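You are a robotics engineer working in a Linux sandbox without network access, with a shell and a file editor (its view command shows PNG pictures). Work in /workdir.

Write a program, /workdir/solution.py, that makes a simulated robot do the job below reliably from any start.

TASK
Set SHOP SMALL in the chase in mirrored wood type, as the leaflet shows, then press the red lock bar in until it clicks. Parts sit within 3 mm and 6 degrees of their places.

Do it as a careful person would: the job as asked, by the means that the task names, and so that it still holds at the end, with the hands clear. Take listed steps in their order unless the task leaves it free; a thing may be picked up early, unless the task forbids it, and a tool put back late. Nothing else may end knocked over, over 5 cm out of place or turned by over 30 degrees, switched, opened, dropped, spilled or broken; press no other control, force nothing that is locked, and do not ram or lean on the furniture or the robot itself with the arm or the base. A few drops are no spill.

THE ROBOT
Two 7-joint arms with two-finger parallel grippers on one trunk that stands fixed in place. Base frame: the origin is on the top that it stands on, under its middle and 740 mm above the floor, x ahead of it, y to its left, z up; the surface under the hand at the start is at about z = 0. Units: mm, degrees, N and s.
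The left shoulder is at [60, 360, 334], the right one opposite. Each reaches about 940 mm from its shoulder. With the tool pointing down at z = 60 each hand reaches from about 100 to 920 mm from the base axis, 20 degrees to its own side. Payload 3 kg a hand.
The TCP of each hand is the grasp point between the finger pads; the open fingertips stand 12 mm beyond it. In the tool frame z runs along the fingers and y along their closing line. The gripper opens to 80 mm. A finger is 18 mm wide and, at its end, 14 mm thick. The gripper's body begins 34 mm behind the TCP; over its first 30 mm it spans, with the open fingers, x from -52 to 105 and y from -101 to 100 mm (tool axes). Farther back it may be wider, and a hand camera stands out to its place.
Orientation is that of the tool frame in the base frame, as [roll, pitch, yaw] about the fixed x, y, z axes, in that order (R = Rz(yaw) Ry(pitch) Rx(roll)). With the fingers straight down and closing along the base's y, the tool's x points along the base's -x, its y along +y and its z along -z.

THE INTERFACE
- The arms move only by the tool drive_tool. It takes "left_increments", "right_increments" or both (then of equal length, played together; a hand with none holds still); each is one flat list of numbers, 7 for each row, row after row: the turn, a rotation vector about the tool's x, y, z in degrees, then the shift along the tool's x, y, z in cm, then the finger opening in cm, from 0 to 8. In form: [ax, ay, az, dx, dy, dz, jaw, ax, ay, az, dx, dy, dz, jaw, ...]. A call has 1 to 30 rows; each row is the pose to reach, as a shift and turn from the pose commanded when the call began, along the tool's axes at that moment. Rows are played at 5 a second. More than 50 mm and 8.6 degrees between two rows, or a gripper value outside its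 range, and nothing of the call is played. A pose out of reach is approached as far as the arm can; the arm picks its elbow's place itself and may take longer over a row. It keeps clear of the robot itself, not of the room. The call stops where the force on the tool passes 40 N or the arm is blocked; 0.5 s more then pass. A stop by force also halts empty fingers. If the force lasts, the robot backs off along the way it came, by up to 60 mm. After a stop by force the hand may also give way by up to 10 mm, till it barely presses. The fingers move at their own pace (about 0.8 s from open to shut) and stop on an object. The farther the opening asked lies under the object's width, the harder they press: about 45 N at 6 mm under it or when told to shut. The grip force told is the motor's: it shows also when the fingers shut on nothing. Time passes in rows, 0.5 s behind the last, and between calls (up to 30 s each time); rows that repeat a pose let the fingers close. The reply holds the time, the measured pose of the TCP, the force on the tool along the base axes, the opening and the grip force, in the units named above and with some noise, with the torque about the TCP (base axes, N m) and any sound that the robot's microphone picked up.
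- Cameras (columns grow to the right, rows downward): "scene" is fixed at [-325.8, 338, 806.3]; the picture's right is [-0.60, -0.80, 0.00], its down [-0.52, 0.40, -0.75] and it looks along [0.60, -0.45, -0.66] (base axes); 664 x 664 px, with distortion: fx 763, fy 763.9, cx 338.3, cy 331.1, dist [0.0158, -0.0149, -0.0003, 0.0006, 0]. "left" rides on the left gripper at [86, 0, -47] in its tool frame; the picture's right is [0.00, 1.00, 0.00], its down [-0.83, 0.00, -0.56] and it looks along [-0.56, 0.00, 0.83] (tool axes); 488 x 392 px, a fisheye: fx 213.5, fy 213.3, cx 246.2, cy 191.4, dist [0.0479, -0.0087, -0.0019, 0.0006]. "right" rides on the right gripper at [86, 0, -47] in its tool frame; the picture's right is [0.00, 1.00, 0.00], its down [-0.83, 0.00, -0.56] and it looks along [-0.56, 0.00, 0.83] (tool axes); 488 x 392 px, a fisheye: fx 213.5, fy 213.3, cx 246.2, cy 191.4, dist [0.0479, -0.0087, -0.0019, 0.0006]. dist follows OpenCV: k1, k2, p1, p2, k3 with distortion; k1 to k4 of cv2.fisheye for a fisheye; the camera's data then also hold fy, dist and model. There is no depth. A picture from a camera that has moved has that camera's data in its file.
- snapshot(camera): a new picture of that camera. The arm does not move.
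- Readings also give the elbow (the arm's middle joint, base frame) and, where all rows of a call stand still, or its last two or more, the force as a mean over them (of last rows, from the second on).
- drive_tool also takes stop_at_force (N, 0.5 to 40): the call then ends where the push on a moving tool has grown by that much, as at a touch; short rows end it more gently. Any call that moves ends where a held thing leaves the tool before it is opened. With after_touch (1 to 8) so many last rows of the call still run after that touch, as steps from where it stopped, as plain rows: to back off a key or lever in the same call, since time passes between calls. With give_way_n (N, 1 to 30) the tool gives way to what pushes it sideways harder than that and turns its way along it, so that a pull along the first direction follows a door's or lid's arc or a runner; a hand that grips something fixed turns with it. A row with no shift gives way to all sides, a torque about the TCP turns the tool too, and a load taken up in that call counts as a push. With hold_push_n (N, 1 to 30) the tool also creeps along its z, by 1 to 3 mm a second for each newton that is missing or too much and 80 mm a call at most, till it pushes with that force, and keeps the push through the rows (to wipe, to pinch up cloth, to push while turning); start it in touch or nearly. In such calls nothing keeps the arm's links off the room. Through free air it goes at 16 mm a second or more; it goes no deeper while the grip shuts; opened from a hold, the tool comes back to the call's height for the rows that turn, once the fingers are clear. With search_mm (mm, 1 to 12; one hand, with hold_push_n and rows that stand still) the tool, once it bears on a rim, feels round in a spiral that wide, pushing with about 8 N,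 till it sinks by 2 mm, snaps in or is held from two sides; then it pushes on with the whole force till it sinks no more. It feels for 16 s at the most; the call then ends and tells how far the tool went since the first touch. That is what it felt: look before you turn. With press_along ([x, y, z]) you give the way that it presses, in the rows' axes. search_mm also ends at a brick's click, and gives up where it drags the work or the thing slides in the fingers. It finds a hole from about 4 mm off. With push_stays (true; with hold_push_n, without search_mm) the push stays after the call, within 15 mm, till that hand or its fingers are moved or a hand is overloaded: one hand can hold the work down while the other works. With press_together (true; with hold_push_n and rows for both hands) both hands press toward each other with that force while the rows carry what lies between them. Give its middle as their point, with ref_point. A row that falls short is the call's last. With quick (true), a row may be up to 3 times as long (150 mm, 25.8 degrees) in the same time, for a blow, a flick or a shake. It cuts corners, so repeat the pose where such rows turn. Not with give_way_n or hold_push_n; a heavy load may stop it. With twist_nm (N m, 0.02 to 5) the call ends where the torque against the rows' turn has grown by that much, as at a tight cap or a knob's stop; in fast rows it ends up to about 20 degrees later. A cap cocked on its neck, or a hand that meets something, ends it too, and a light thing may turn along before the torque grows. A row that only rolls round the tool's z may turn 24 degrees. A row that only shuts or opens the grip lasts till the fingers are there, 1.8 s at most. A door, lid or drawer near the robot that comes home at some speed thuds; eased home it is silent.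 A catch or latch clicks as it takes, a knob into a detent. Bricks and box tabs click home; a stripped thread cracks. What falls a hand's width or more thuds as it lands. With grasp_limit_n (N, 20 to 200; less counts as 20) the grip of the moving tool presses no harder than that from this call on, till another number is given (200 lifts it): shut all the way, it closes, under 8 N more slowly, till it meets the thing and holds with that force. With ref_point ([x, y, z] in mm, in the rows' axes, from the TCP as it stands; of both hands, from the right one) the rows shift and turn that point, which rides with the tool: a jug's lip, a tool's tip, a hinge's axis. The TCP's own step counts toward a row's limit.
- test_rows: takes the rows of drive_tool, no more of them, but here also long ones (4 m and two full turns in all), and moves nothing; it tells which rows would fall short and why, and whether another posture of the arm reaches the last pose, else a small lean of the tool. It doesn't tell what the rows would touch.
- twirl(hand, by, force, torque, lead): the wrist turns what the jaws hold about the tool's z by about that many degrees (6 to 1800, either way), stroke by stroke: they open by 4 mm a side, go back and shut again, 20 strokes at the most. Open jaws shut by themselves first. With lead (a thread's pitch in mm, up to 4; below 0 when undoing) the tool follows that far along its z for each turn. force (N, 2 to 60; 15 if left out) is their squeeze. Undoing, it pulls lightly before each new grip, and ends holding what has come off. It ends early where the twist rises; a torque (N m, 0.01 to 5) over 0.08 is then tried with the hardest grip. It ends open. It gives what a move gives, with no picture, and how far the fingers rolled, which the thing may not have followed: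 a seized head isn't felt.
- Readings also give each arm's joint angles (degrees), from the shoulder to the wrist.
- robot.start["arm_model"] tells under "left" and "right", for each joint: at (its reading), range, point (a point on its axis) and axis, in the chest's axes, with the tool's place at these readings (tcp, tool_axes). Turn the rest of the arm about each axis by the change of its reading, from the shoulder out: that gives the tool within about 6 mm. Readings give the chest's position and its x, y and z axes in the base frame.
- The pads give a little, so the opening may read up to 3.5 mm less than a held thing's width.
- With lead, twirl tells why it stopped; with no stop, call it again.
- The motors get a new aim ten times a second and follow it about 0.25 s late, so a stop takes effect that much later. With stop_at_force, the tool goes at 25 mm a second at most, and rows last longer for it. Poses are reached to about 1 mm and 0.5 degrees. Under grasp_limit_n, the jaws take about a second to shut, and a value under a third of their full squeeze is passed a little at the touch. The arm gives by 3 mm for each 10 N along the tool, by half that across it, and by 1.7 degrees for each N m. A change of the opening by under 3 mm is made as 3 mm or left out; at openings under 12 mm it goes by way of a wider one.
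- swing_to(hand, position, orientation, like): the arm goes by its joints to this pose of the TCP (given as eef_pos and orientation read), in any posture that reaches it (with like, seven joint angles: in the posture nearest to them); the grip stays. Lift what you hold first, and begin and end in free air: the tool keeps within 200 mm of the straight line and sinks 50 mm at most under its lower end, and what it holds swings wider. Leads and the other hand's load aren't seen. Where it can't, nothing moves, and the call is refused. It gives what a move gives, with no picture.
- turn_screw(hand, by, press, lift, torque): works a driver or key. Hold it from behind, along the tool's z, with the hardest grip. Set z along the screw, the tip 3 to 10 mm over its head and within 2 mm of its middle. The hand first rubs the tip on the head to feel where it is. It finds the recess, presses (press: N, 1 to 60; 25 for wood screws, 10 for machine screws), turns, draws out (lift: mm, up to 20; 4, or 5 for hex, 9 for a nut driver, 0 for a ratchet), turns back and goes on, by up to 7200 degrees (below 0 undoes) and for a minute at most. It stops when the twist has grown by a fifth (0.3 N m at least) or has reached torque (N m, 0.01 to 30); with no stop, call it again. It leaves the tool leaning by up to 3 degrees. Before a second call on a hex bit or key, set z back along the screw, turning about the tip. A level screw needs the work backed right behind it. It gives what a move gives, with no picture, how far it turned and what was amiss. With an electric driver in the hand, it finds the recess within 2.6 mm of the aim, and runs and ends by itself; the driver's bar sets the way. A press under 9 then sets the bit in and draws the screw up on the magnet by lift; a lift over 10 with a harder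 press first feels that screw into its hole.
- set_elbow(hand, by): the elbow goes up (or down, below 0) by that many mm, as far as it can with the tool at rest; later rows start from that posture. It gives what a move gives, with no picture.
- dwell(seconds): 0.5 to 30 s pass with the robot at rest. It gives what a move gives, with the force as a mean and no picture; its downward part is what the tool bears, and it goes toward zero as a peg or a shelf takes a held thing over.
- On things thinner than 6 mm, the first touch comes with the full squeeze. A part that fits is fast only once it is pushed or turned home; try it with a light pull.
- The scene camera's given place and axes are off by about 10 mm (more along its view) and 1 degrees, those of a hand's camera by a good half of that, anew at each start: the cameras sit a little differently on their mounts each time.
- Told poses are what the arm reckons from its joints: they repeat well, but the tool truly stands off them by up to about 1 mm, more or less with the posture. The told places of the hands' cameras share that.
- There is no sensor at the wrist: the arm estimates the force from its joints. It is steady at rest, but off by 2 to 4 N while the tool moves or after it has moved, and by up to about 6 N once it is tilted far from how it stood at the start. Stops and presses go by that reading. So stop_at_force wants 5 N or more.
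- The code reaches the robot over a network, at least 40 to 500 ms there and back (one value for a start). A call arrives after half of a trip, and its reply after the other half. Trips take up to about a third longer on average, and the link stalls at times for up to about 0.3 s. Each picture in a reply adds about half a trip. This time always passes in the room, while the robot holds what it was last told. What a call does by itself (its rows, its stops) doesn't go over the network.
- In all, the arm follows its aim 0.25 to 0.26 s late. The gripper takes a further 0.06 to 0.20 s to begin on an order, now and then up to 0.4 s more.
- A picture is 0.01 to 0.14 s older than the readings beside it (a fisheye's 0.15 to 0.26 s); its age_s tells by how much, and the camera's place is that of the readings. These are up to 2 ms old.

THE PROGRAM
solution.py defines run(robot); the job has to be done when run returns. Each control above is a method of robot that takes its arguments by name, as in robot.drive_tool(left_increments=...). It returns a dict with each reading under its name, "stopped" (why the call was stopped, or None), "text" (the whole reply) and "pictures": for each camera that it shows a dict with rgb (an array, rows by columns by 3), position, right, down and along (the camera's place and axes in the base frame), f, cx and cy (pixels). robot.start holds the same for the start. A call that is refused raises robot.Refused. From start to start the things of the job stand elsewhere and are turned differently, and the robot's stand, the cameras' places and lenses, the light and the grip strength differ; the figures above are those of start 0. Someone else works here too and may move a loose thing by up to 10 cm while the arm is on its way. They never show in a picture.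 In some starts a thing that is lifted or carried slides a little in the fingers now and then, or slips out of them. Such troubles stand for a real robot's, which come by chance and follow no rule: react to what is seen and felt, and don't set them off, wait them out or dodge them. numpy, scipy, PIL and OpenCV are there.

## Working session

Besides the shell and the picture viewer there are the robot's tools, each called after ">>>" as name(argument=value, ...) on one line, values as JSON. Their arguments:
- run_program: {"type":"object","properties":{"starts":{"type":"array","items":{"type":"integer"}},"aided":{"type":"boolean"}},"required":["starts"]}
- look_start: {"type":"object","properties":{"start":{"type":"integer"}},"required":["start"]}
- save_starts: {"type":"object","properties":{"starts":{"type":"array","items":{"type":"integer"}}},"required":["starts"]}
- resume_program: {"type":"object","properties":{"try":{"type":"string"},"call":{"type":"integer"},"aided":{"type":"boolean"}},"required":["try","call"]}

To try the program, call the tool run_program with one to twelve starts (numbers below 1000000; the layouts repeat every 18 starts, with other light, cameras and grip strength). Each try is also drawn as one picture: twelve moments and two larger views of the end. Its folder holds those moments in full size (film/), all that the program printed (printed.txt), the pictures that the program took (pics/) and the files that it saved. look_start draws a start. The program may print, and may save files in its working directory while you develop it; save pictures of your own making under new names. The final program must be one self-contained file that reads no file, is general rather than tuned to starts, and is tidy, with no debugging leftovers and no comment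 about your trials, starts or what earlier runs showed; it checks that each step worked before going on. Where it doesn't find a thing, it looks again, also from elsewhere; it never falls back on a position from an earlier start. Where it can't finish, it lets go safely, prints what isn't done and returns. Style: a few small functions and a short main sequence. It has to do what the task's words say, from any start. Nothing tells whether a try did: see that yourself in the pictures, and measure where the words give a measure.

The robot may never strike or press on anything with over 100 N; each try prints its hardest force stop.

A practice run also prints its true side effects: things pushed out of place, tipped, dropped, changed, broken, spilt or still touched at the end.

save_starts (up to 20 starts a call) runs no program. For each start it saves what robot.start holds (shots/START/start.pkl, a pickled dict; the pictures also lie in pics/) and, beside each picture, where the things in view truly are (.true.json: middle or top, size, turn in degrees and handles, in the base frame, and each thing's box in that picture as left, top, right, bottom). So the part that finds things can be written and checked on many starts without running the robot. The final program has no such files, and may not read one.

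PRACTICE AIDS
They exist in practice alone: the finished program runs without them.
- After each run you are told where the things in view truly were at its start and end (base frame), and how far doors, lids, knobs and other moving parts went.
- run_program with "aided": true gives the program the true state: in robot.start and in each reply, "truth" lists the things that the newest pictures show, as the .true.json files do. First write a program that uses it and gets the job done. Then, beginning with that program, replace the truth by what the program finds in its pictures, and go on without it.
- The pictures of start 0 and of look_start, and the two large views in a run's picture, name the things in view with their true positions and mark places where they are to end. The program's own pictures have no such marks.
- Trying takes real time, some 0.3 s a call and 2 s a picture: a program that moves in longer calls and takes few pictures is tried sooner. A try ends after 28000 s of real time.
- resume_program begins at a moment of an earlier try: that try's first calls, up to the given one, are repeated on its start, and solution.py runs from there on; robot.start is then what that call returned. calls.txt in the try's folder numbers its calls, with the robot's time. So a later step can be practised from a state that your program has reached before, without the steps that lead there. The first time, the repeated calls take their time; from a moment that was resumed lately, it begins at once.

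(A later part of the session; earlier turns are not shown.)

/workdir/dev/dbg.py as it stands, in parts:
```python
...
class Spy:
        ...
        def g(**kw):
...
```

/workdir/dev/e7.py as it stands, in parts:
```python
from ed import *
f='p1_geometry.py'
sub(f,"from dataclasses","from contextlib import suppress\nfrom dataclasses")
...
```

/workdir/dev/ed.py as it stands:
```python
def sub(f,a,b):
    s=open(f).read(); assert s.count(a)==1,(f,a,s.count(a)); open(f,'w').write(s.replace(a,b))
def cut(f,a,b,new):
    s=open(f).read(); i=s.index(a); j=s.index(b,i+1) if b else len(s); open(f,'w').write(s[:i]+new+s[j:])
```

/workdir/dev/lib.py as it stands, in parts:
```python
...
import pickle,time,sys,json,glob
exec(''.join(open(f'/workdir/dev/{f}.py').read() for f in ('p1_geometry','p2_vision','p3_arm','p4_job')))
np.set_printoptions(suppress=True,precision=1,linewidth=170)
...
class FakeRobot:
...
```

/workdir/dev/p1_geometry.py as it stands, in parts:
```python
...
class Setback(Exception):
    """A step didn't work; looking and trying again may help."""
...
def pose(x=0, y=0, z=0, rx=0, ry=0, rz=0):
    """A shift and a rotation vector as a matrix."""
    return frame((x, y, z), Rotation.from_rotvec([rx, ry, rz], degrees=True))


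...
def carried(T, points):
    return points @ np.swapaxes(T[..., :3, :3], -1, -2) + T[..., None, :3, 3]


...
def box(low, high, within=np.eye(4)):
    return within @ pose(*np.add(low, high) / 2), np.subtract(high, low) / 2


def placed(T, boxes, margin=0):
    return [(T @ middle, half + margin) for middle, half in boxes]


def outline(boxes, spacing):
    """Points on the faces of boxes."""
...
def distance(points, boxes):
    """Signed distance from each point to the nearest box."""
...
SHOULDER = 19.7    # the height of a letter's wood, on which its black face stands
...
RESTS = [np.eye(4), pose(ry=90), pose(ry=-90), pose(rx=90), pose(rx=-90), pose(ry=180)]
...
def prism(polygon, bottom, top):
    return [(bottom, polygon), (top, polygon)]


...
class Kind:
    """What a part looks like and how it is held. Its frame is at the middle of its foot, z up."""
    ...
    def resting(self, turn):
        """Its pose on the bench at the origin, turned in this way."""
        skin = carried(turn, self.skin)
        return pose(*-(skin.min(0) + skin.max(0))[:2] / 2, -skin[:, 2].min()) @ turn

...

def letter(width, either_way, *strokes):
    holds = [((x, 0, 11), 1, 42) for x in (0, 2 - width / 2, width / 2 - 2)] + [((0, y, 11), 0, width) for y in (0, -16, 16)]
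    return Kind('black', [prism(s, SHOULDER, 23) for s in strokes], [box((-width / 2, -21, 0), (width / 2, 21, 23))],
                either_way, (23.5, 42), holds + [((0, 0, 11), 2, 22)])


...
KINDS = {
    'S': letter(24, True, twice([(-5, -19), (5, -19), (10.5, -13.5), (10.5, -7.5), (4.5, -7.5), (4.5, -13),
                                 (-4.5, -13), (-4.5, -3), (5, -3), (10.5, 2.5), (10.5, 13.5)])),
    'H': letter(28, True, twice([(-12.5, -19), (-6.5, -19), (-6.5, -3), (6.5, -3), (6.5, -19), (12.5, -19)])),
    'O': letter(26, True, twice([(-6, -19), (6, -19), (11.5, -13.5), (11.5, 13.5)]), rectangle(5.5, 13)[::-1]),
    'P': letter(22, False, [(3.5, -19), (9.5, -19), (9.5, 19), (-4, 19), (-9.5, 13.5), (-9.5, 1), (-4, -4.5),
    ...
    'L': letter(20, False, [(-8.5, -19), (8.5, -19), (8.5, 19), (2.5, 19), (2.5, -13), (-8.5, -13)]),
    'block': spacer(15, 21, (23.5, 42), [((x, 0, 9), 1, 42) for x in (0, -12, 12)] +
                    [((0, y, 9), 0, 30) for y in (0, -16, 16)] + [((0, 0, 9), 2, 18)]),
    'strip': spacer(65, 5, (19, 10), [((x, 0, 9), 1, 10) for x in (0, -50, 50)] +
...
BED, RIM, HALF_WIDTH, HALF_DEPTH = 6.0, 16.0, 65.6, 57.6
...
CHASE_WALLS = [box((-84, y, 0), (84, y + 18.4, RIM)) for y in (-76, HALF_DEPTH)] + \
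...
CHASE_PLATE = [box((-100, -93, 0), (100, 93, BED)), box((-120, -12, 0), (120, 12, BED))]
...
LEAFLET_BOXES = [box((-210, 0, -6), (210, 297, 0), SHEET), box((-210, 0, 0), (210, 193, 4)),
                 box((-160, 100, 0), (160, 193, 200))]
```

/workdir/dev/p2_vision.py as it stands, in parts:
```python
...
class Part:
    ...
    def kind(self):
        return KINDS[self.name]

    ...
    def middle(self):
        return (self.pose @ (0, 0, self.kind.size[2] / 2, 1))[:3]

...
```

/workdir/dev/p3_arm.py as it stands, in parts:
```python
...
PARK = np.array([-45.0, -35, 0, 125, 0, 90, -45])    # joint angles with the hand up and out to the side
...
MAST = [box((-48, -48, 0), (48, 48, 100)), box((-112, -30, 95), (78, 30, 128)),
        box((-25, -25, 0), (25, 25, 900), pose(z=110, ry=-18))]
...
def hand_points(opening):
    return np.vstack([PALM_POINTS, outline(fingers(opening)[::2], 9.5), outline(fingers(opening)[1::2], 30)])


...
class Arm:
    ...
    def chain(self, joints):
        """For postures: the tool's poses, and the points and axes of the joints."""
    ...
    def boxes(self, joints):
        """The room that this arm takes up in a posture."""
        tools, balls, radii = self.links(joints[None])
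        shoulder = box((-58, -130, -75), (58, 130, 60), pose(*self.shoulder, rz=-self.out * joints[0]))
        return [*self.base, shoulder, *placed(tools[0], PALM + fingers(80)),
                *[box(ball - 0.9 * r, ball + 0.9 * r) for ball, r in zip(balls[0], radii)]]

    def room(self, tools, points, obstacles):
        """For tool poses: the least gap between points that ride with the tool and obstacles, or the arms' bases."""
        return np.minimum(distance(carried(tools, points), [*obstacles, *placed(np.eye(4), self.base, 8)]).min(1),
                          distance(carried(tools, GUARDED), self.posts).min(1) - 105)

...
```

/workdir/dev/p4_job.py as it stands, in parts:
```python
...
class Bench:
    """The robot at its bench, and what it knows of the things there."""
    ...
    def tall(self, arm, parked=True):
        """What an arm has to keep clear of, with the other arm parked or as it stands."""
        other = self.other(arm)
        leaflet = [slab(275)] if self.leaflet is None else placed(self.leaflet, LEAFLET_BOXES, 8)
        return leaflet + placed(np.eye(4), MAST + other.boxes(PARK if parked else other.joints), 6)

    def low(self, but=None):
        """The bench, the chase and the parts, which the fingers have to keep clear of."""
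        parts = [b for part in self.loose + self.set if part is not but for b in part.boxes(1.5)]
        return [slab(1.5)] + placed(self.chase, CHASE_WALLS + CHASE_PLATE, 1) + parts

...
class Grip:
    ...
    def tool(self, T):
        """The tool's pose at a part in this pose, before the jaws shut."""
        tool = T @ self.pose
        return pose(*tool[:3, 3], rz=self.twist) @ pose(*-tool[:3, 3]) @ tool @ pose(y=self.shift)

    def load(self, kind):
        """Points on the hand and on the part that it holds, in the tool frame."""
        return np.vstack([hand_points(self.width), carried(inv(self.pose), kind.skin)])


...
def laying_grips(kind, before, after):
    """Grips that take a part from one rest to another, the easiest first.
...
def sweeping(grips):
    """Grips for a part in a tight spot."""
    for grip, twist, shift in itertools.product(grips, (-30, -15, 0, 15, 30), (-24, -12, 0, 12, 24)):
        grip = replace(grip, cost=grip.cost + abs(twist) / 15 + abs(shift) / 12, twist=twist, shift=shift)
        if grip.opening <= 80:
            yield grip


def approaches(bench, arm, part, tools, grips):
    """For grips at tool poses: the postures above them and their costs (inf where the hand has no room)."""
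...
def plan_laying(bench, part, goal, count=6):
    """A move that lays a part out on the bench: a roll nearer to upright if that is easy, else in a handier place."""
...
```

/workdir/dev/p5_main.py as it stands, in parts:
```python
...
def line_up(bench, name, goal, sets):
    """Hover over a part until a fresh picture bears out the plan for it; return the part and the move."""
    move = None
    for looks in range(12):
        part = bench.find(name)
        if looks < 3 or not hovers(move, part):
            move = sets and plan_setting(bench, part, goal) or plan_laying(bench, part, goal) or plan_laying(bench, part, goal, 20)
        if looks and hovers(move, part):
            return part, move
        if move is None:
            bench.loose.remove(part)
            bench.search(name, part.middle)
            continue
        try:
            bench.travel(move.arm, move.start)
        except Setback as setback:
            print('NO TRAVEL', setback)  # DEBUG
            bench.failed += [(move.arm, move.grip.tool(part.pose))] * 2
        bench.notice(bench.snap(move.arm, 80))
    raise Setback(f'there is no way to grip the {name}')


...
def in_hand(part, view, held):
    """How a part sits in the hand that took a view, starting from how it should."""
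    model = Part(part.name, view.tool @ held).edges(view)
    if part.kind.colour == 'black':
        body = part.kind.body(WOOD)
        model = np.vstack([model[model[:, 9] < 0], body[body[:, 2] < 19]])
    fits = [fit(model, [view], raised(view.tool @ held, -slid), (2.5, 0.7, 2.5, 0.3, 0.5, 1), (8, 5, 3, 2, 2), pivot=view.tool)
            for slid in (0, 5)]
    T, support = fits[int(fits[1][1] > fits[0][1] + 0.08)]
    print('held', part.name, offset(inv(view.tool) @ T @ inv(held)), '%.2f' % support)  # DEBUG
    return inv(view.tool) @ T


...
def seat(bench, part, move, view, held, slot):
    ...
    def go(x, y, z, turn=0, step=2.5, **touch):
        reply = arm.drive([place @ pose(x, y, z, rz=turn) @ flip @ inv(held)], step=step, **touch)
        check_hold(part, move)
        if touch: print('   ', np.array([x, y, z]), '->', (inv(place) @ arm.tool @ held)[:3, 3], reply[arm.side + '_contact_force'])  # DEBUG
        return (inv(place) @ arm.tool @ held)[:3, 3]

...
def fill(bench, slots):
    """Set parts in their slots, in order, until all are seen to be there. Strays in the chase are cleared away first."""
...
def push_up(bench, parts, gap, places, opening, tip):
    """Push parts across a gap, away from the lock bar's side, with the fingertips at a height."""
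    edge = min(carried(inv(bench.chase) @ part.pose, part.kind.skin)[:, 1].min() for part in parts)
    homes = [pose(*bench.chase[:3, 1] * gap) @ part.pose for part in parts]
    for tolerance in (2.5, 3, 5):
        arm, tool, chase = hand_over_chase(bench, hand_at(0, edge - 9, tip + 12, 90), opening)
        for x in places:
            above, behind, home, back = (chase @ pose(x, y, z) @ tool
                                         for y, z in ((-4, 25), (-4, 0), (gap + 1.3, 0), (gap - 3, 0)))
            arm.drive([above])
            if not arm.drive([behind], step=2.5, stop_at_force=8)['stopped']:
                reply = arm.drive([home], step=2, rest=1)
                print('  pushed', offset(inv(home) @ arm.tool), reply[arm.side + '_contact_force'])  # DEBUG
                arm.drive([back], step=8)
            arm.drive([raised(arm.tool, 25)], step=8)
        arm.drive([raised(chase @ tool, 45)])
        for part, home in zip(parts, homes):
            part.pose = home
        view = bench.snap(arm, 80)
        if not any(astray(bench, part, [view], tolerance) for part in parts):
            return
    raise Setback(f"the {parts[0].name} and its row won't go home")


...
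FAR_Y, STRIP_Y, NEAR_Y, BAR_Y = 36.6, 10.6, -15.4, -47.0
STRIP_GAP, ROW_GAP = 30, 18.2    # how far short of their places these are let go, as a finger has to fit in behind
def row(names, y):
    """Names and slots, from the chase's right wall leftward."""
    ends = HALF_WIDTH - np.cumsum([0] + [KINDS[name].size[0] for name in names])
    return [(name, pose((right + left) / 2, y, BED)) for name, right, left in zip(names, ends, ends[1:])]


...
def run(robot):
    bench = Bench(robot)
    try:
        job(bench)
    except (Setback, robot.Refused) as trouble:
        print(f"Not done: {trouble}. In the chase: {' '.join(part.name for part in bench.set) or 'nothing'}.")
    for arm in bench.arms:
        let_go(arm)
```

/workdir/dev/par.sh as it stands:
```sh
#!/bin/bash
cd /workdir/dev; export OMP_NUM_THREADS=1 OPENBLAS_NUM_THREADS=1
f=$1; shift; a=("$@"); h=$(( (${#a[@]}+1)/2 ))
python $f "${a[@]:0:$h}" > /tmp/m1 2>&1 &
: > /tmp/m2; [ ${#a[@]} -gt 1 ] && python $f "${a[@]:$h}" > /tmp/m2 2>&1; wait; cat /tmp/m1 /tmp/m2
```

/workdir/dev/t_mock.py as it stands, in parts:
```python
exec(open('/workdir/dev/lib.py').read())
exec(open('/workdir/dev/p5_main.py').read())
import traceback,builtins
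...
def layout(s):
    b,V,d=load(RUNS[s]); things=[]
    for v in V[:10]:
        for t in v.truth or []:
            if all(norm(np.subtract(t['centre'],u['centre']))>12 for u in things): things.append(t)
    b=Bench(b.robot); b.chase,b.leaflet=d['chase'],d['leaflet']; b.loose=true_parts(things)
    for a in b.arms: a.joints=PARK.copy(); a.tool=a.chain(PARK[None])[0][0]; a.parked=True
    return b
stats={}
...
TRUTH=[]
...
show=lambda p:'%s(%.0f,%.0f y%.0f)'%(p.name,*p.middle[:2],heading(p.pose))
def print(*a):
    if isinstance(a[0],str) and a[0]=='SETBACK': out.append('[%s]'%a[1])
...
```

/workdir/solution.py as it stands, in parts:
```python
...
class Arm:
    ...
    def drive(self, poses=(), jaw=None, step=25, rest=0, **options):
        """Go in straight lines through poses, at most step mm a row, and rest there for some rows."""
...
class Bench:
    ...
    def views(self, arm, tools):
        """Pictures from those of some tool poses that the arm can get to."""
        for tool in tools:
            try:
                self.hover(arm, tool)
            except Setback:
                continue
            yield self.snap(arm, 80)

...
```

```bash
cd /workdir/dev; tail -48 ../runs/034_start46/dbg.txt | cut -c1-200 | head -30; grep -n -B3 -A6 "fell short" ../runs/034_start29/dbg.txt | cut -c1-200; cat t_calls.py t_mc.py
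```

```text
    [3 0 3] -> [ 1.  -0.9  2.3] [-0.6, 1.0, 1.2]
    [ 1.  0. -2.] -> [ 1.3  0.6 -0.3] [-0.6, 1.6, 5.3]
set M [0.5 0.1 0.1] 0.70 True
#263 take A(184.7,-40.2,11.5 y154.9 r288 s0.72) left -1.7 lean 0 0 0 SET w42
held A [-0.6  0.3 -0.1 -0.   0.   0.7] 0.60
    [-6  0  3] -> [-5.5 -0.7  2.2] [1.0, -0.3, 1.2]
    [3 0 3] -> [1.3 0.5 3. ] [0.4, 3.7, 1.0]
    [ 1.3  0.  -2. ] -> [ 1.1 -0.8 -0.3] [-0.6, 4.7, 4.8]
set A [-0.1 -1.   0.2] 0.66 True
#286 take L(175.5,300.9,11.5 y60.1 r346 s0.94) right 2.4 lean 22 0 0 LAY 0>0 [349.5 270.4   0. ] w20
held L [ 0. -0. -0. -0. -0. -0.] 0.00
#300 take L(350.0,269.9,11.5 y-1.0 r179 s1.00) right -1.7 lean 0 0 0 SET w42
held L [ 0.2  0.5 -0.3  0.1  0.2 -0.5] 0.95
    [-6  0  3] -> [-5.9 -0.1  2.7] [0.2, 0.2, -1.1]
    [3 0 3] -> [ 1.  -0.   3.8] [1.8, 1.9, 0.0]
    [ 1.  0. -2.] -> [0.7 0.2 0.8] [0.9, 1.2, 0.5]
set L [ 0.1  0.3 -0.1] 0.85 True
   #327 REFUSED swing_to it found no way there; nothing moved
#330 take L(171.6,399.4,11.5 y157.9 r151 s1.00) left 8.8 lean 52 15 0 LAY 0>0 [349.5 270.4   0. ] w42
   #334 t=620 drive_tool stopped in row 4 (left hand): the held thing left the tool; the commanded pose is now the  None
SETBACK the L slipped out 334
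#345 search L [183.8 394.6 100.3] 2 views from 53 L(188.4,394.4,10.0 y90.6 r0 s0.89) rest 1 true [([189.0, 394.0, 10.0], -94.0, 90)]
#357 search L [188.4 394.4  10. ] 3 views from 55 L(188.1,394.8,10.0 y89.9 r0 s0.88) rest 1 true [([189.0, 394.0, 10.0], -94.0, 90)]
#367 search L [188.1 394.8  10. ] 2 views from 58 L(188.4,394.5,10.0 y90.1 r0 s0.92) rest 1 true [([189.0, 394.0, 10.0], -94.0, 90)]
#379 search L [188.4 394.5  10. ] 3 views from 60 L(188.5,394.9,10.0 y89.6 r0 s0.89) rest 1 true [([189.0, 394.0, 10.0], -94.0, 90)]
#391 search L [188.5 394.9  10. ] 3 views from 63 L(188.5,394.9,10.0 y89.9 r0 s0.89) rest 1 true [([189.0, 394.0, 10.0], -94.0, 90)]
#403 search L [188.5 394.9  10. ] 3 views from 66 L(188.4,394.8,10.0 y89.8 r0 s0.89) rest 1 true [([189.0, 394.0, 10.0], -94.0, 90)]
#415 search L [188.4 394.8  10. ] 3 views from 69 L(188.3,394.8,10.0 y90.2 r0 s0.89) rest 1 true [([189.0, 394.0, 10.0], -94.0, 90)]
#427 search L [188.3 394.8  10. ] 3 views from 72 L(188.2,394.8,10.0 y89.8 r0 s0.88) rest 1 true [([189.0, 394.0, 10.0], -94.0, 90)]
#439 search L [188.2 394.8  10. ] 3 views from 75 L(188.2,394.7,10.0 y89.7 r0 s0.90) rest 1 true [([189.0, 394.0, 10.0], -94.0, 90)]
100-    [ 2.1  0.  -2. ] -> [ 1.9 -0.1 -0.8] [-3.9, 2.8, 6.1]
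101-set L [ 0.2 -0.6 -0.4] 0.92 True
102-   #586 REFUSED swing_to it found no way there; nothing moved
103:NO TRAVEL the right hand fell short
104-#592 take L(19.9,191.7,11.5 y-129.9 r202 s0.94) right 4.4 lean 8 0 -12 LAY 0>0 [ 353. -325.    0.] w42
105-   #596 REFUSED swing_to it found no way there; nothing moved
106:SETBACK the right hand fell short 597
107-   #617 REFUSED swing_to it found no way there; nothing moved
108-   #625 REFUSED swing_to it found no way there; nothing moved
109-   #630 REFUSED swing_to it found no way there; nothing moved
110-   #631 REFUSED swing_to it found no way there; nothing moved
111-   #632 REFUSED swing_to it found no way there; nothing moved
112-   #633 REFUSED swing_to it found no way there; nothing moved
--
116-#642 search L [ 24.1 178.2  76.6] 4 views from 86 L(28.0,182.4,11.5 y-129.7 r300 s0.99) rest 0 true [([28.0, 182.0, 12.0], -130.0, 0)]
117-#645 take L(27.7,182.9,11.5 y-129.4 r177 s0.96) right 4.3 lean 8 30 0 LAY 0>0 [ 353. -325.    0.] w42
118-   #649 REFUSED swing_to it found no way there; nothing moved
119:SETBACK the right hand fell short 650
120-   #664 REFUSED swing_to it found no way there; nothing moved
121-   #673 REFUSED swing_to it found no way there; nothing moved
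122-   #681 REFUSED swing_to it found no way there; nothing moved
123-   #684 REFUSED swing_to it found no way there; nothing moved
124-   #685 REFUSED swing_to it found no way there; nothing moved
125-   #689 REFUSED swing_to it found no way there; nothing moved
import pickle,sys,glob
d=pickle.load(open(f'/workdir/runs/{sys.argv[1]}/log.pkl','rb'))
for n,k,kw,r in d['calls']:
    if int(sys.argv[2])<=n<=int(sys.argv[3]):
        s=kw.get('hand') or ('left' if 'left_increments' in kw else 'right')
        print(n,k[:5],s[0],r['t'],r[s+'_eef_pos'],r[s+'_orientation'],'w',r[s+'_grip_width'],'F',r[s+'_contact_force'],(r.get('stopped') or '')[:100],r.get('heard') or '')
exec(open('/workdir/dev/t_mock.py').read().split("if __name__")[0])
ORDER=row([*'SHOP','block'],FAR_Y)+[('strip',pose(0,STRIP_Y-STRIP_GAP,BED))]+row('SMALL',NEAR_Y-ROW_GAP)+[('bar',pose(0,BAR_Y,BED))]
def scene(seed):
    rng=np.random.default_rng(seed); b=layout(seed%18); b.robot.n=0; k=int(rng.integers(12))
    for i,(n,slot) in enumerate(ORDER[:k]):
        if any(p.name==n for p in b.loose): b.loose.remove(min((p for p in b.loose if p.name==n),key=lambda p:norm(p.middle-b.chase[:3,3])))
        dy=STRIP_GAP*(i==5)+ROW_GAP*(i>5 and k==11)
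        b.set.append(Part(n,b.chase@pose(y=dy)@slot))
    n,slot=ORDER[k]
    if not any(p.name==n for p in b.loose): return None
    p=min((p for p in b.loose if p.name==n),key=lambda p:norm(p.middle-b.chase[:3,3])); b.loose.remove(p)
    rest=int(rng.choice({'black':[0,1,2,1,2,1,2,3,4,5],'brown':[0,1,3] if n=='block' else [0,3],'red':[0,3,4,3,4]}[p.kind.colour]))
    obst=placed(b.chase,CHASE_WALLS+CHASE_PLATE)+[x for q in b.loose+b.set for x in q.boxes()]+placed(b.leaflet,LEAFLET_BOXES)+MAST+b.arms[0].base+b.arms[1].base
    dense=outline(p.kind.boxes,4); f=min(1,rng.uniform(-.2,1.25)); f=max(f,0)
    for i in range(3000):
        xy=p.middle[:2]*(1-f)+(b.chase@slot)[:2,3]*f+rng.normal(0,25+i/30,2)
        for z in (0.01,BED+.01):
            T=pose(*xy,z,rz=rng.uniform(0,360))@p.kind.resting(RESTS[rest])
            loc=carried(inv(b.chase),np.array([[*xy,0]]))[0]
            if z>1 and not (abs(loc[0])<97 and abs(loc[1])<90): continue
            if distance(carried(T,dense),obst).min()>0: return b,Part(n,T),slot,k,loc
if __name__=='__main__':
  for seed in map(int,sys.argv[1:]):
    out=[]; stats.update(deg=0,n=0); s=scene(seed)
    if not s: continue
    b,p,slot,k,loc=s; t=time.time(); TRUTH.clear()
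    b.loose=[q for q in b.loose]+[p]
    for q in b.loose:
        if q is not p and q.name==p.name: q.name={'S':'O','L':'P'}[q.name]
    def search(self,name,place):
        if not TRUTH: raise Setback('NO GRIP')
        self.loose.append(TRUTH.pop())
    Bench.search=search
    try: fill(b,[(p.name,slot)])
    except Setback as e: out.append('FAILED '+str(e))
    builtins.print(seed,k,p.name,'rest',rest_of(p.pose),loc[:2].round(),p.middle.round(),' '.join(out),'%.0fs'%(time.time()-t),flush=True)
```

```bash
cd /workdir/dev; cat > t_b.py <<'E'
__name__='x'; exec(open('/workdir/dev/t_mock.py').read())
b=layout(10); b.loose=[p for p in b.loose if p.name=='bar']
k=KINDS['L']
for yaw in (90.6,-90):
  p=Part('L',pose(188.4,394.4,rz=yaw)@k.resting(RESTS[1])); builtins.print(show(p),p.pose[:3,:3].round(2))
  b.loose=b.loose[:1]+[p]
  for after in (0,1):
    G=laying_grips(k,1,after); builtins.print('after',after,len(G),'grips; widths',{g.width for g in G})
    for GG in (G,list(sweeping(G))):
      for arm in b.arms:
        tools=np.array([g.tool(p.pose) for g in GG])
        gap=np.array([arm.room(T[None],hand_points(g.opening),b.tall(arm)+b.low(but=p))[0] for T,g in zip(tools,GG)])
        j,c=approaches(b,arm,p,tools,GG)
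        builtins.print('  ',arm.side,len(GG),'best gap %.1f'%gap.max(),(gap>0).sum(),'reach',np.isfinite(c).sum(),c.min())
  t=time.time(); m=plan_laying(b,p,b.chase@row('SMALL',NEAR_Y-ROW_GAP)[-1][1]); builtins.print(m and (m.arm.side,m.cost),time.time()-t)
E
python t_b.py
```

```text
L(188,394 y91) [[-0. -1. -0.]
 [ 0. -0.  1.]
 [-1.  0.  0.]]
after 0 27 grips; widths {42}
   left 27 best gap -52.3 0 reach 0 inf
   right 27 best gap -52.0 0 reach 0 inf
   left 189 best gap -1.8 0 reach 0 inf
   right 189 best gap 0.2 2 reach 0 inf
after 1 189 grips; widths {42, 22}
   left 189 best gap -10.2 0 reach 0 inf
   right 189 best gap -10.2 0 reach 0 inf
   left 1331 best gap -1.8 0 reach 0 inf
   right 1331 best gap 0.2 2 reach 0 inf
None 0.5410020351409912
L(188,394 y-90) [[ 0.  1.  0.]
 [-0.  0. -1.]
 [-1.  0.  0.]]
after 0 27 grips; widths {42}
   left 27 best gap -80.2 0 reach 0 inf
   right 27 best gap -80.2 0 reach 0 inf
   left 189 best gap -53.4 0 reach 0 inf
   right 189 best gap -53.7 0 reach 0 inf
after 1 189 grips; widths {42, 22}
   left 189 best gap -50.4 0 reach 0 inf
   right 189 best gap -50.0 0 reach 0 inf
   left 1331 best gap -1.6 0 reach 0 inf
   right 1331 best gap 0.4 2 reach 0 inf
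None 0.5640268325805664
```

```bash
cd /workdir/dev; python - <<'E'
exec(open('/workdir/dev/ed.py').read())
sub('p1_geometry.py','''    holds = [((x, 0, 11), 1, 42) for x in (0, 2 - width / 2, width / 2 - 2)] + [((0, y, 11), 0, width) for y in (0, -16, 16)]
    return Kind('black', [prism(s, SHOULDER, 23) for s in strokes], [box((-width / 2, -21, 0), (width / 2, 21, 23))],
                either_way, (23.5, 42), holds + [((0, 0, 11), 2, 22)])
''','''    return Kind('black', [prism(s, SHOULDER, 23) for s in strokes], [box((-width / 2, -21, 0), (width / 2, 21, 23))],
                either_way, (23.5, 42), type_holds(width, 22))
''')
sub('p1_geometry.py','''def letter(''','''def type_holds(width, height):
    """The holds of a piece as long as the type: across each of its axes, at its middle or near an end."""
    return [((x, 0, height / 2), 1, 42) for x in (0, 2 - width / 2, width / 2 - 2)] + \\
           [((0, y, height / 2), axis, size) for axis, size in ((0, width), (2, height)) for y in (0, -16, 16)]


def letter(''')
sub('p1_geometry.py','''[((x, 0, 9), 1, 42) for x in (0, -12, 12)] +
                    [((0, y, 9), 0, 30) for y in (0, -16, 16)] + [((0, 0, 9), 2, 18)]),''','''type_holds(30, 18)),''')
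E
python t_b.py
```

```text
L(188,394 y91) [[-0. -1. -0.]
 [ 0. -0.  1.]
 [-1.  0.  0.]]
after 0 27 grips; widths {42}
   left 27 best gap -52.3 0 reach 0 inf
   right 27 best gap -52.0 0 reach 0 inf
   left 189 best gap -1.8 0 reach 0 inf
   right 189 best gap 0.2 2 reach 0 inf
after 1 197 grips; widths {42, 22}
   left 197 best gap -10.2 0 reach 0 inf
   right 197 best gap -10.2 0 reach 0 inf
   left 1451 best gap -1.8 0 reach 0 inf
   right 1451 best gap 0.2 2 reach 0 inf
None 0.6002404689788818
L(188,394 y-90) [[ 0.  1.  0.]
 [-0.  0. -1.]
 [-1.  0.  0.]]
after 0 27 grips; widths {42}
   left 27 best gap -80.2 0 reach 0 inf
   right 27 best gap -80.2 0 reach 0 inf
   left 189 best gap -53.4 0 reach 0 inf
   right 189 best gap -53.7 0 reach 0 inf
after 1 197 grips; widths {42, 22}
   left 197 best gap -34.0 0 reach 0 inf
   right 197 best gap -34.0 0 reach 0 inf
   left 1451 best gap -1.6 0 reach 0 inf
   right 1451 best gap 0.4 2 reach 0 inf
None 0.6015043258666992
```

```bash
cd /workdir/dev; python - <<'E'
exec(open('/workdir/dev/ed.py').read())
sub('p1_geometry.py',"((0, width), (2, height))","((0, width), (2, height - 1))")
sub('p1_geometry.py',"type_holds(width, 22)","type_holds(width, 23)")
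E
python t_b.py
```

```text
L(188,394 y91) [[-0. -1. -0.]
 [ 0. -0.  1.]
 [-1.  0.  0.]]
after 0 30 grips; widths {42}
   left 30 best gap -51.9 0 reach 0 inf
   right 30 best gap -51.5 0 reach 0 inf
   left 210 best gap -1.8 0 reach 0 inf
   right 210 best gap 0.2 2 reach 0 inf
after 1 392 grips; widths {42, 22}
   left 392 best gap 6.9 12 reach 11 4.950146717634757
   right 392 best gap 6.9 12 reach 0 inf
   left 4376 best gap 7.8 147 reach 125 4.950146717634757
   right 4376 best gap 7.9 149 reach 16 6.006217532385583
('left', np.float64(12.46391166104315)) 7.6043479442596436
L(188,394 y-90) [[ 0.  1.  0.]
 [-0.  0. -1.]
 [-1.  0.  0.]]
after 0 30 grips; widths {42}
   left 30 best gap -80.4 0 reach 0 inf
   right 30 best gap -80.2 0 reach 0 inf
   left 210 best gap -53.1 0 reach 0 inf
   right 210 best gap -53.4 0 reach 0 inf
after 1 392 grips; widths {42, 22}
   left 392 best gap 6.9 12 reach 11 4.959599061015792
   right 392 best gap 6.9 12 reach 0 inf
   left 4376 best gap 7.8 146 reach 125 4.959599061015792
   right 4376 best gap 7.9 149 reach 17 5.954180760840327
('left', np.float64(12.251035148312035)) 7.616403818130493
```

```bash
cd /workdir/dev; cat > t_near.py <<'E'
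exec(open('/workdir/dev/t_mock.py').read().split("if __name__")[0])
# a part slips right where it was picked up: any rest, within ~25 mm; only the tight places
if not os.path.exists('/tmp/layouts.pkl'):
    A=[layout(s) for s in range(18)]
    pickle.dump([(b.robot.start,b.chase,b.leaflet,[(p.name,p.pose) for p in b.loose]) for b in A],open('/tmp/layouts.pkl','wb'))
LAY=pickle.load(open('/tmp/layouts.pkl','rb'))
def fresh(i):
    start,chase,leaflet,parts=LAY[i]; r=FakeRobot(); r.start=start; r.n=0; b=Bench(r); b.chase,b.leaflet=chase,leaflet
    for a in b.arms: a.joints=PARK.copy(); a.tool=a.chain(PARK[None])[0][0]; a.parked=True
    b.loose=[Part(n,T) for n,T in parts]; return b
def tall(b): return placed(b.leaflet,LEAFLET_BOXES)+MAST+b.arms[0].base+b.arms[1].base
TIGHT=[(i,j) for i in range(18) for b in [fresh(i)] for j,p in enumerate(b.loose) if distance(p.middle[None],tall(b))[0]<75]
SLOT=dict(row([*'SHOP','block'],FAR_Y)+[('strip',pose(0,STRIP_Y-STRIP_GAP,BED))]+row('SMALL',NEAR_Y-ROW_GAP)[1:]+[('bar',pose(0,BAR_Y,BED))])
for seed in map(int,sys.argv[1:]):
    rng=np.random.default_rng(seed); i,j=TIGHT[seed%len(TIGHT)]; b=fresh(i); p=b.loose.pop(j); out=[]; stats.update(deg=0,n=0); TRUTH.clear()
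    rest=int(rng.choice({'black':[0,1,2,1,2,1,2,3,4,5],'brown':[0,1,3] if p.name=='block' else [0,3],'red':[0,3,4,3,4]}[p.kind.colour]))
    obst=tall(b)+placed(b.chase,CHASE_WALLS+CHASE_PLATE)+[x for q in b.loose for x in q.boxes()]; dense=outline(p.kind.boxes,4)
    while True:
        T=pose(*p.middle[:2]+rng.normal(0,15,2),.01,rz=rng.uniform(0,360))@p.kind.resting(RESTS[rest])
        if distance(carried(T,dense),obst).min()>0: break
    q=Part(p.name,T)
    for o in b.loose:
        if o.name==q.name: o.name={'S':'O','L':'P'}[o.name]
    b.loose.append(q); t=time.time()
    def search(self,name,place):
        if not TRUTH: raise Setback('NO GRIP')
        self.loose.append(TRUTH.pop())
    Bench.search=search
    try: fill(b,[(q.name,SLOT[q.name])])
    except Setback as e: out.append('FAILED '+str(e))
    builtins.print(seed,'of',len(TIGHT),'lay',i,q.name,'rest',rest,q.middle.round(),'gap %.0f'%distance(carried(T,dense),tall(b)).min(),' '.join(out),'%.0fs'%(time.time()-t),flush=True)
E
timeout 570 ./par.sh t_near.py $(seq 0 43) || cat /tmp/m1 /tmp/m2
```

```text
0 of 44 lay 0 M rest 4 [560. 165.  21.] gap 69 Ml*4>0:3 Ml-1 12s
1 of 44 lay 1 S rest 2 [608. 155.  12.] gap 37 Sl*2>2:5 Sl*2>0:3 Sl-2 32s
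2 of 44 lay 1 M rest 4 [448.  27.  21.] gap 62 Ml*4>0:4 Ml-2 7s
3 of 44 lay 2 A rest 4 [502.   8.  21.] gap 39 Ar*4>4:3 Ar*4>0:3 Al-2 20s
4 of 44 lay 2 strip rest 3 [ 198. -275.    5.] gap 5 stl*3>2:9 ^144 ^161 stl*2>0:5 str-2 37s
5 of 44 lay 3 S rest 2 [494. 269.  12.] gap 61 Sl*2>2:4 Sl*2>0:3 Sl-2 20s
6 of 44 lay 4 S rest 2 [115.  35.  12.] gap 44 Sr*2>2:6 Sr*2>0:2 Sl-2 14s
7 of 44 lay 4 P rest 5 [444. 181.  12.] gap 39 Pr*5>3:4 Pl*3>0:2 Pl-2 16s
8 of 44 lay 6 S rest 3 [ 83. 212.  21.] gap 39 Sr*3>3:5 Sr*3>0:3 Sr-2 17s
9 of 44 lay 6 L rest 2 [193. 342.  10.] gap 38 Ll*2>2:10 Ll*2>0:3 Lr-2 17s
10 of 44 lay 6 bar rest 3 [  96. -212.   10.] gap 29 FAILED NO GRIP 6s
11 of 44 lay 7 S rest 1 [511.  29.  12.] gap 27 Sl*1>1:4 Sl*1>0:3 Sr-2 16s
12 of 44 lay 7 A rest 2 [200. 274.  16.] gap 44 Ar*2>2:5 Ar*2>0:2 Al-2 17s
13 of 44 lay 8 O rest 4 [ 66. 221.  21.] gap 30 Or*4>4:7 Or*4>0:3 Ol-1 21s
14 of 44 lay 8 P rest 1 [451. 274.  11.] gap 33 Pl*1>1:5 Pl*1>0:3 Pl-1 15s
15 of 44 lay 8 M rest 5 [111.  56.  12.] gap 45 Mr*5>1:6 Ml*1>0:2 Ml-1 12s
16 of 44 lay 8 L rest 1 [454. -32.  10.] gap 9 Ll*1>1:8 Ll*1>0:3 Ll-1 13s
17 of 44 lay 8 L rest 3 [422. 204.  21.] gap 50 Lr*3>3:4 Lr*3>0:3 Ll-1 23s
18 of 44 lay 8 block rest 3 [ 450. -215.   21.] gap 39 blr*3>0:6 blr-2 11s
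19 of 44 lay 8 strip rest 3 [ 212. -430.    5.] gap 16 str*3>2:10 ^144 ^162 str*2>0:5 stl-1 22s
20 of 44 lay 9 O rest 4 [210. 336.  21.] gap 64 Or*4>4:8 Or*4>0:2 Ol-2 15s
21 of 44 lay 9 M rest 1 [570. 197.  18.] gap 13 Ml*1>1:6 Ml*1>0:2 Mr-1 27s
22 of 44 lay 10 P rest 3 [ 489. -134.   21.] gap 47 Pl*3>0:3 Pr-2 9s
23 of 44 lay 10 L rest 0 [175. 398.  12.] gap 22 Ll*0>0:7 Lr-2 14s
24 of 44 lay 10 L rest 1 [181. 284.  10.] gap 37 Lr*1>1:9 Lr*1>0:3 Ll-2 12s
25 of 44 lay 11 S rest 1 [ 111. -216.   12.] gap 26 Sl*1>1:5 Sl*1>0:3 Sl-2 13s
26 of 44 lay 11 O rest 4 [332. -42.  21.] gap 28 Or*4>4:4 Or*4>0:3 Ol-2 20s
27 of 44 lay 11 M rest 0 [ 36. -82.  12.] gap 8 Ml*0>0:4 Ml-2 59s
28 of 44 lay 11 L rest 2 [120. -76.  10.] gap 57 Ll*2>2:6 Lr*2>0:3 Ll-2 17s
29 of 44 lay 11 L rest 5 [ 21. 189.  12.] gap 64 Lr*5>2:9 Ll*2>0:3 Ll-2 20s
30 of 44 lay 11 block rest 0 [ 439. -188.    9.] gap 51 bll-2 2s
31 of 44 lay 12 S rest 1 [507. -34.  12.] gap 24 Sl*1>0:2 Sl-1 8s
32 of 44 lay 12 L rest 4 [183. 269.  21.] gap 37 Lr*4>4:6 Lr*4>0:3 Ll-2 17s
33 of 44 lay 13 O rest 4 [439. -61.  21.] gap 44 Or*4>0:3 Ol-2 9s
34 of 44 lay 13 L rest 0 [446. 190.  12.] gap 69 Lr*0>0:-1 Lr-2 12s
35 of 44 lay 14 L rest 1 [114.  64.  10.] gap 48 Ll*1>0:3 Ll-2 7s
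36 of 44 lay 14 strip rest 0 [ 94. -90.   9.] gap 1 stl*0>0:0 stl-2 5s
37 of 44 lay 15 A rest 1 [ 170. -268.   16.] gap 15 Al*1>1:9 Ar*1>0:3 Ar-1 16s
38 of 44 lay 15 bar rest 3 [ 153. -478.   10.] gap 10 bar*3>0:5 bal-1 33s
39 of 44 lay 15 S rest 5 [ 76. 244.  12.] gap 3 Sr*5>2:8 Sr*2>0:3 Sr-1 16s
40 of 44 lay 16 L rest 1 [ 44. 191.  10.] gap 51 Lr*1>1:7 Ll*1>0:3 Lr-2 27s
41 of 44 lay 17 M rest 2 [524. 248.  18.] gap 32 Ml*2>0:4 Mr-2 12s
42 of 44 lay 17 bar rest 0 [ 98. -47.  18.] gap 37 bal*0>0:6(15,0) bar-2 5s
43 of 44 lay 17 O rest 1 [81. 76. 13.] gap 22 Or*1>1:11(-30,0) Ol*1>0:3 Or-2 27s
```

```bash
cd /workdir/dev; python t_calls.py 034_start29 583 600 | cut -c1-190; python t_calls.py 034_start29 645 652 | cut -c1-190; sed -n 124,140p ../runs/034_start29/dbg.txt | cut -c1-170;  python t_calls.py 034_start47 494 507 | cut -c1-190; grep -n "take L" ../runs/034_start47/dbg.txt
```

```text
583 swing l 1302.6 [313.7, 613.5, 515.4] [179.9, 0.1, 179.8] w 80.0 F [1.6, -0.7, 1.2]  
584 swing r 1305.9 [505.1, -381.0, 384.9] [-178.5, -3.4, -159.9] w 80.0 F [0.3, 1.1, -1.6]  
585 swing r 1308.0 [426.4, -47.4, 235.9] [-177.9, -5.1, -137.7] w 80.0 F [0.8, 0.3, -0.5]  
586 swing r 1310.2 [95.2, 106.0, 93.1] [-180.0, -7.5, -115.8] w 80.0 F [-0.5, 0.5, 0.9]  
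587 drive r 1312.4 [42.5, 164.0, 110.2] [-180.0, -7.5, -115.7] w 80.0 F [-0.3, 0.1, -1.3]  
588 drive r 1313.6 [42.7, 164.0, 110.4] [-180.0, -7.5, -115.8] w 80.0 F [-0.3, 0.1, -1.3]  
590 swing r 1324.6 [23.6, 177.5, 58.0] [-180.0, -7.6, -130.1] w 80.0 F [1.1, 0.7, -1.2]  
591 drive r 1325.8 [23.8, 177.4, 58.3] [180.0, -7.6, -130.0] w 80.0 F [1.2, 0.5, -1.2]  
593 drive r 1337.0 [24.7, 179.6, 48.0] [180.0, -7.6, -130.0] w 80.0 F [0.0, 0.5, 0.2]  
594 drive r 1340.3 [25.4, 178.9, 18.0] [-179.7, -7.2, -130.0] w 80.0 F [-0.5, -0.2, -0.1]  
595 drive r 1342.7 [25.4, 178.9, 18.0] [-179.7, -7.2, -130.0] w 41.4 F [-0.6, -0.2, 0.2]  
596 drive r 1344.3 [24.1, 178.4, 57.7] [179.9, -7.6, -130.0] w 41.4 F [0.0, 2.0, -1.4]  
597 drive r 1347.8 [24.0, 178.5, 76.7] [179.9, -7.6, -130.0] w 41.4 F [-0.2, 1.4, -0.6]  
598 drive r 1349.4 [24.0, 178.5, 76.6] [179.9, -7.6, -130.0] w 41.4 F [-0.1, 1.5, -0.7]  
599 drive r 1350.3 [24.0, 178.5, 76.6] [179.9, -7.6, -130.0] w 41.4 F [-0.1, 1.4, -0.6]  
600 drive r 1356.2 [23.8, 177.9, 18.1] [179.9, -7.5, -130.0] w 41.4 F [-0.2, 1.4, -0.2] stopped in row 25 (right hand): the force on the tool changed by as much as was asked; the commanded 
646 drive r 1498.0 [28.2, 183.6, 47.5] [-179.9, -7.6, -99.4] w 69.0 F [0.8, 1.0, 0.0]  
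647 drive r 1501.2 [29.2, 183.8, 18.3] [180.0, -7.2, -99.3] w 69.0 F [0.9, 1.7, 0.5]  
648 drive r 1503.4 [29.2, 183.8, 18.4] [180.0, -7.2, -99.4] w 45.3 F [0.9, 1.6, 0.5]  
649 drive r 1505.0 [27.8, 183.8, 57.6] [-179.9, -7.7, -99.4] w 45.3 F [0.7, 0.0, -0.1]  
650 drive r 1510.3 [28.0, 184.0, 64.4] [179.9, -7.7, -99.4] w 45.3 F [-0.8, -0.1, 0.1]  
651 drive r 1511.9 [28.0, 184.0, 64.4] [179.9, -7.7, -99.4] w 45.3 F [-0.9, -0.1, 0.0]  
652 drive r 1512.9 [28.0, 184.0, 64.4] [179.9, -7.7, -99.4] w 45.3 F [-0.8, 0.0, -0.1]  
   #685 REFUSED swing_to it found no way there; nothing moved
   #689 REFUSED swing_to it found no way there; nothing moved
   #690 REFUSED swing_to it found no way there; nothing moved
#693 search L [ 27.5 183.9  64.7] 4 views from 91 L(27.5,182.8,11.5 y-129.8 r300 s0.95) rest 0 true [([28.0, 183.0, 12.0], -130.0, 0)]
#699 take L(27.4,182.7,11.5 y-130.0 r146 s0.98) right 4.6 lean 15 -15 0 LAY 0>0 [ 353. -325.    0.] w20
held L [ 1.4  0.2  0.2  0.  -0.   0.5] 0.80
#720 take L(352.5,-324.6,11.5 y-90.9 r165 s1.00) left -1.6 lean 0 0 0 SET w42
held L [-0.6  0.2  0.3 -0.1 -0.1  0.4] 0.65
    [-6  0 13] -> [-5.8  0.2 12.7] [-0.1, -1.5, 1.4]
    [ 3  0 13] -> [ 1.6  0.1 13.1] [-1.0, 1.5, 3.2]
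    [ 1.6  0.  -2. ] -> [ 1.4 -0.3 -0.4] [-2.5, 0.7, 5.3]
set L [ 0.1 -0.4 -0.2] 0.94 True
  pushed [-1.4  0.1 -0.5  0.  -0.1 -0.1] [-2.1, -2.3, 1.5]
  pushed [-1.5  0.1 -0.1  0.1 -0.3 -0.2] [-1.9, -4.5, 2.0]
  pushed [-1.5  0.  -0.5  0.  -0.4  0.4] [-1.4, -4.6, 2.1]
set L [-0.6 -0.3 -0. ] 0.85 True
#766 take bar(305.3,-471.1,10.1 y-125.8 r251 s0.95) right 5.9 lean 22 0 0 LAY 3>3 [ 429.2 -401.6   10. ] w50
494 swing l 984.0 [313.9, 613.7, 515.4] [-179.9, -0.1, 179.9] w 80.0 F [0.2, 0.0, -0.1]  
495 swing r 986.3 [507.3, -378.8, 384.5] [-178.0, -3.5, -159.4] w 80.0 F [0.4, 1.5, 0.3]  
496 swing r 988.9 [427.9, -48.1, 236.5] [-177.9, -5.0, -137.5] w 80.0 F [0.2, 0.7, 0.3]  
497 swing r 990.7 [97.6, 105.3, 92.6] [-179.9, -7.6, -115.0] w 80.0 F [-0.1, 1.4, 0.4]  
498 drive r 992.3 [45.6, 162.8, 109.9] [-180.0, -7.7, -115.0] w 80.0 F [-0.1, 0.7, -0.6]  
499 drive r 993.2 [45.9, 162.7, 110.0] [180.0, -7.6, -115.0] w 80.0 F [-0.1, 0.7, -0.5]  
501 swing r 1002.5 [26.0, 177.8, 58.3] [-179.9, -7.7, -130.4] w 80.0 F [1.3, 1.1, 0.2]  
502 drive r 1003.4 [26.1, 177.6, 58.4] [180.0, -7.6, -130.3] w 80.0 F [1.3, 1.2, 0.4]  
504 drive r 1008.5 [15.0, 185.4, 47.9] [-179.9, -7.6, -129.8] w 54.0 F [0.9, 0.4, -0.9]  
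505 drive r 1010.6 [15.4, 185.4, 32.4] [-180.0, -7.6, -129.8] w 54.0 F [0.2, 0.8, 0.2]  
506 drive r 1012.0 [15.4, 185.5, 32.5] [-180.0, -7.6, -129.8] w 54.0 F [0.2, 0.8, 0.2]  
507 drive r 1014.3 [15.4, 186.2, 80.1] [-180.0, -7.6, -129.8] w 54.0 F [0.7, 0.7, 0.0]  
74:#458 take L(119.0,-72.6,11.5 y142.2 r185 s1.00) left 0.5 lean 15 0 0 LAY 0>0 [ 354.4 -324.5    0. ] w42
76:#473 take L(354.4,-323.9,11.5 y-135.0 r166 s0.98) left -1.6 lean 0 0 0 SET w42
84:#503 take L(20.3,191.0,11.5 y-129.8 r192 s0.96) right 4.5 lean 7 0 0 LAY 0>0 [ 354.4 -324.5    0. ] w42
95:#548 take L(20.1,191.3,11.5 y-130.0 r181 s0.98) right 4.6 lean 8 30 0 LAY 0>0 [ 354.4 -324.5    0. ] w42
97:#573 take L(354.3,-322.7,11.5 y104.0 r175 s0.96) left -1.4 lean 0 0 0 SET w42
```

```bash
cd /workdir/dev; python - <<'E'
exec(open('/workdir/dev/ed.py').read())
sub('p5_main.py',"    except (Setback, robot.Refused) as trouble:","    except Exception as trouble:")
E
cat > final.py <<'E'
import re,py_compile
s=''.join(open(f'/workdir/dev/{f}.py').read() for f in ('p1_geometry','p2_vision','p3_arm','p4_job','p5_main'))
s=''.join(l for l in s.splitlines(True) if not l.rstrip().endswith('# DEBUG'))
for a,b in [("except Setback as setback:","except Setback:"),
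            ("        reply = arm.drive([place @ pose(x, y, z, rz=turn)","        arm.drive([place @ pose(x, y, z, rz=turn)"),
            ("                reply = arm.drive([home], step=2, rest=1)","                arm.drive([home], step=2, rest=1)"),
            ("    T, support = fits[int(fits[1][1] > fits[0][1] + 0.08)]\n    return inv(view.tool) @ T","    return inv(view.tool) @ fits[int(fits[1][1] > fits[0][1] + 0.08)][0]")]:
    assert a in s,a; s=s.replace(a,b)
s=re.sub(r'\n+(# -{20,})',r'\n\n\n\1',s)
open('/workdir/solution.py','w').write(s.rstrip()+'\n'); py_compile.compile('/workdir/solution.py',doraise=True); print(s.count('\n'),'lines')
E
python final.py; python -m pyflakes ../solution.py 2>&1 | head; python -m pycodestyle --max-line-length=130 ../solution.py 2>&1 | head; awk 'length>125' ../solution.py | wc -l; grep -n "print(\|truth\|DEBUG\|open(" ../solution.py
```

```text
1499 lines
python3.13: No module named pyflakes
python3.13: No module named pycodestyle
7
1496:        print(f"Not done: {trouble}. In the chase: {' '.join(part.name for part in bench.set) or 'nothing'}.")
```

```bash
cd /workdir/dev; cat > unused.py <<'E'
import ast,collections
src=open('/workdir/solution.py').read(); t=ast.parse(src)
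loads=collections.Counter(n.id for n in ast.walk(t) if isinstance(n,ast.Name) and isinstance(n.ctx,ast.Load))
attrs=collections.Counter(n.attr for n in ast.walk(t) if isinstance(n,ast.Attribute) and isinstance(n.ctx,ast.Load))
for n in ast.walk(t):
    if isinstance(n,(ast.FunctionDef,ast.ClassDef)) and not loads[n.name] and not attrs[n.name]: print('unused def',n.name)
    if isinstance(n,ast.alias) and not loads[(n.asname or n.name)]: print('unused import',n.name)
    if isinstance(n,ast.Attribute) and isinstance(n.ctx,ast.Store) and not attrs[n.attr]: print('unused attr',n.attr)
    if isinstance(n,ast.FunctionDef):
        l={m.id for m in ast.walk(n) if isinstance(m,ast.Name) and isinstance(m.ctx,ast.Load)}
        s={m.id for m in ast.walk(n) if isinstance(m,ast.Name) and isinstance(m.ctx,ast.Store)}|{a.arg for a in n.args.args}
        if s-l-{'_','self'}: print(n.name,'unused',s-l-{'_','self'})
for n in t.body:
    if isinstance(n,ast.Assign):
        for m in ast.walk(n):
            if isinstance(m,ast.Name) and isinstance(m.ctx,ast.Store) and not loads[m.id]: print('unused global',m.id)
print(sorted(((n.end_lineno-n.lineno+1,n.name) for n in ast.walk(t) if isinstance(n,ast.FunctionDef)),reverse=True)[:12])
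E
python unused.py; awk 'length>125 {print NR": "length}' ../solution.py; ./mk.sh p1_geometry.py p2_vision.py p3_arm.py p4_job.py p5_main.py dbg.py x_job.py
```

```text
unused def run
unused def __init__
unused def __init__
unused def __init__
unused def __init__
unused def __init__
[(38, 'seat'), (36, 'guesses_at'), (29, 'fit'), (28, 'plan_laying'), (28, 'detour'), (24, 'find_edges'), (21, 'push_up'), (20, 'survey'), (19, 'postures'), (19, 'line_up'), (18, 'find_parts'), (18, 'drive')]
191: 128
447: 128
676: 127
1064: 127
1215: 131
1262: 127
1394: 127
built
```

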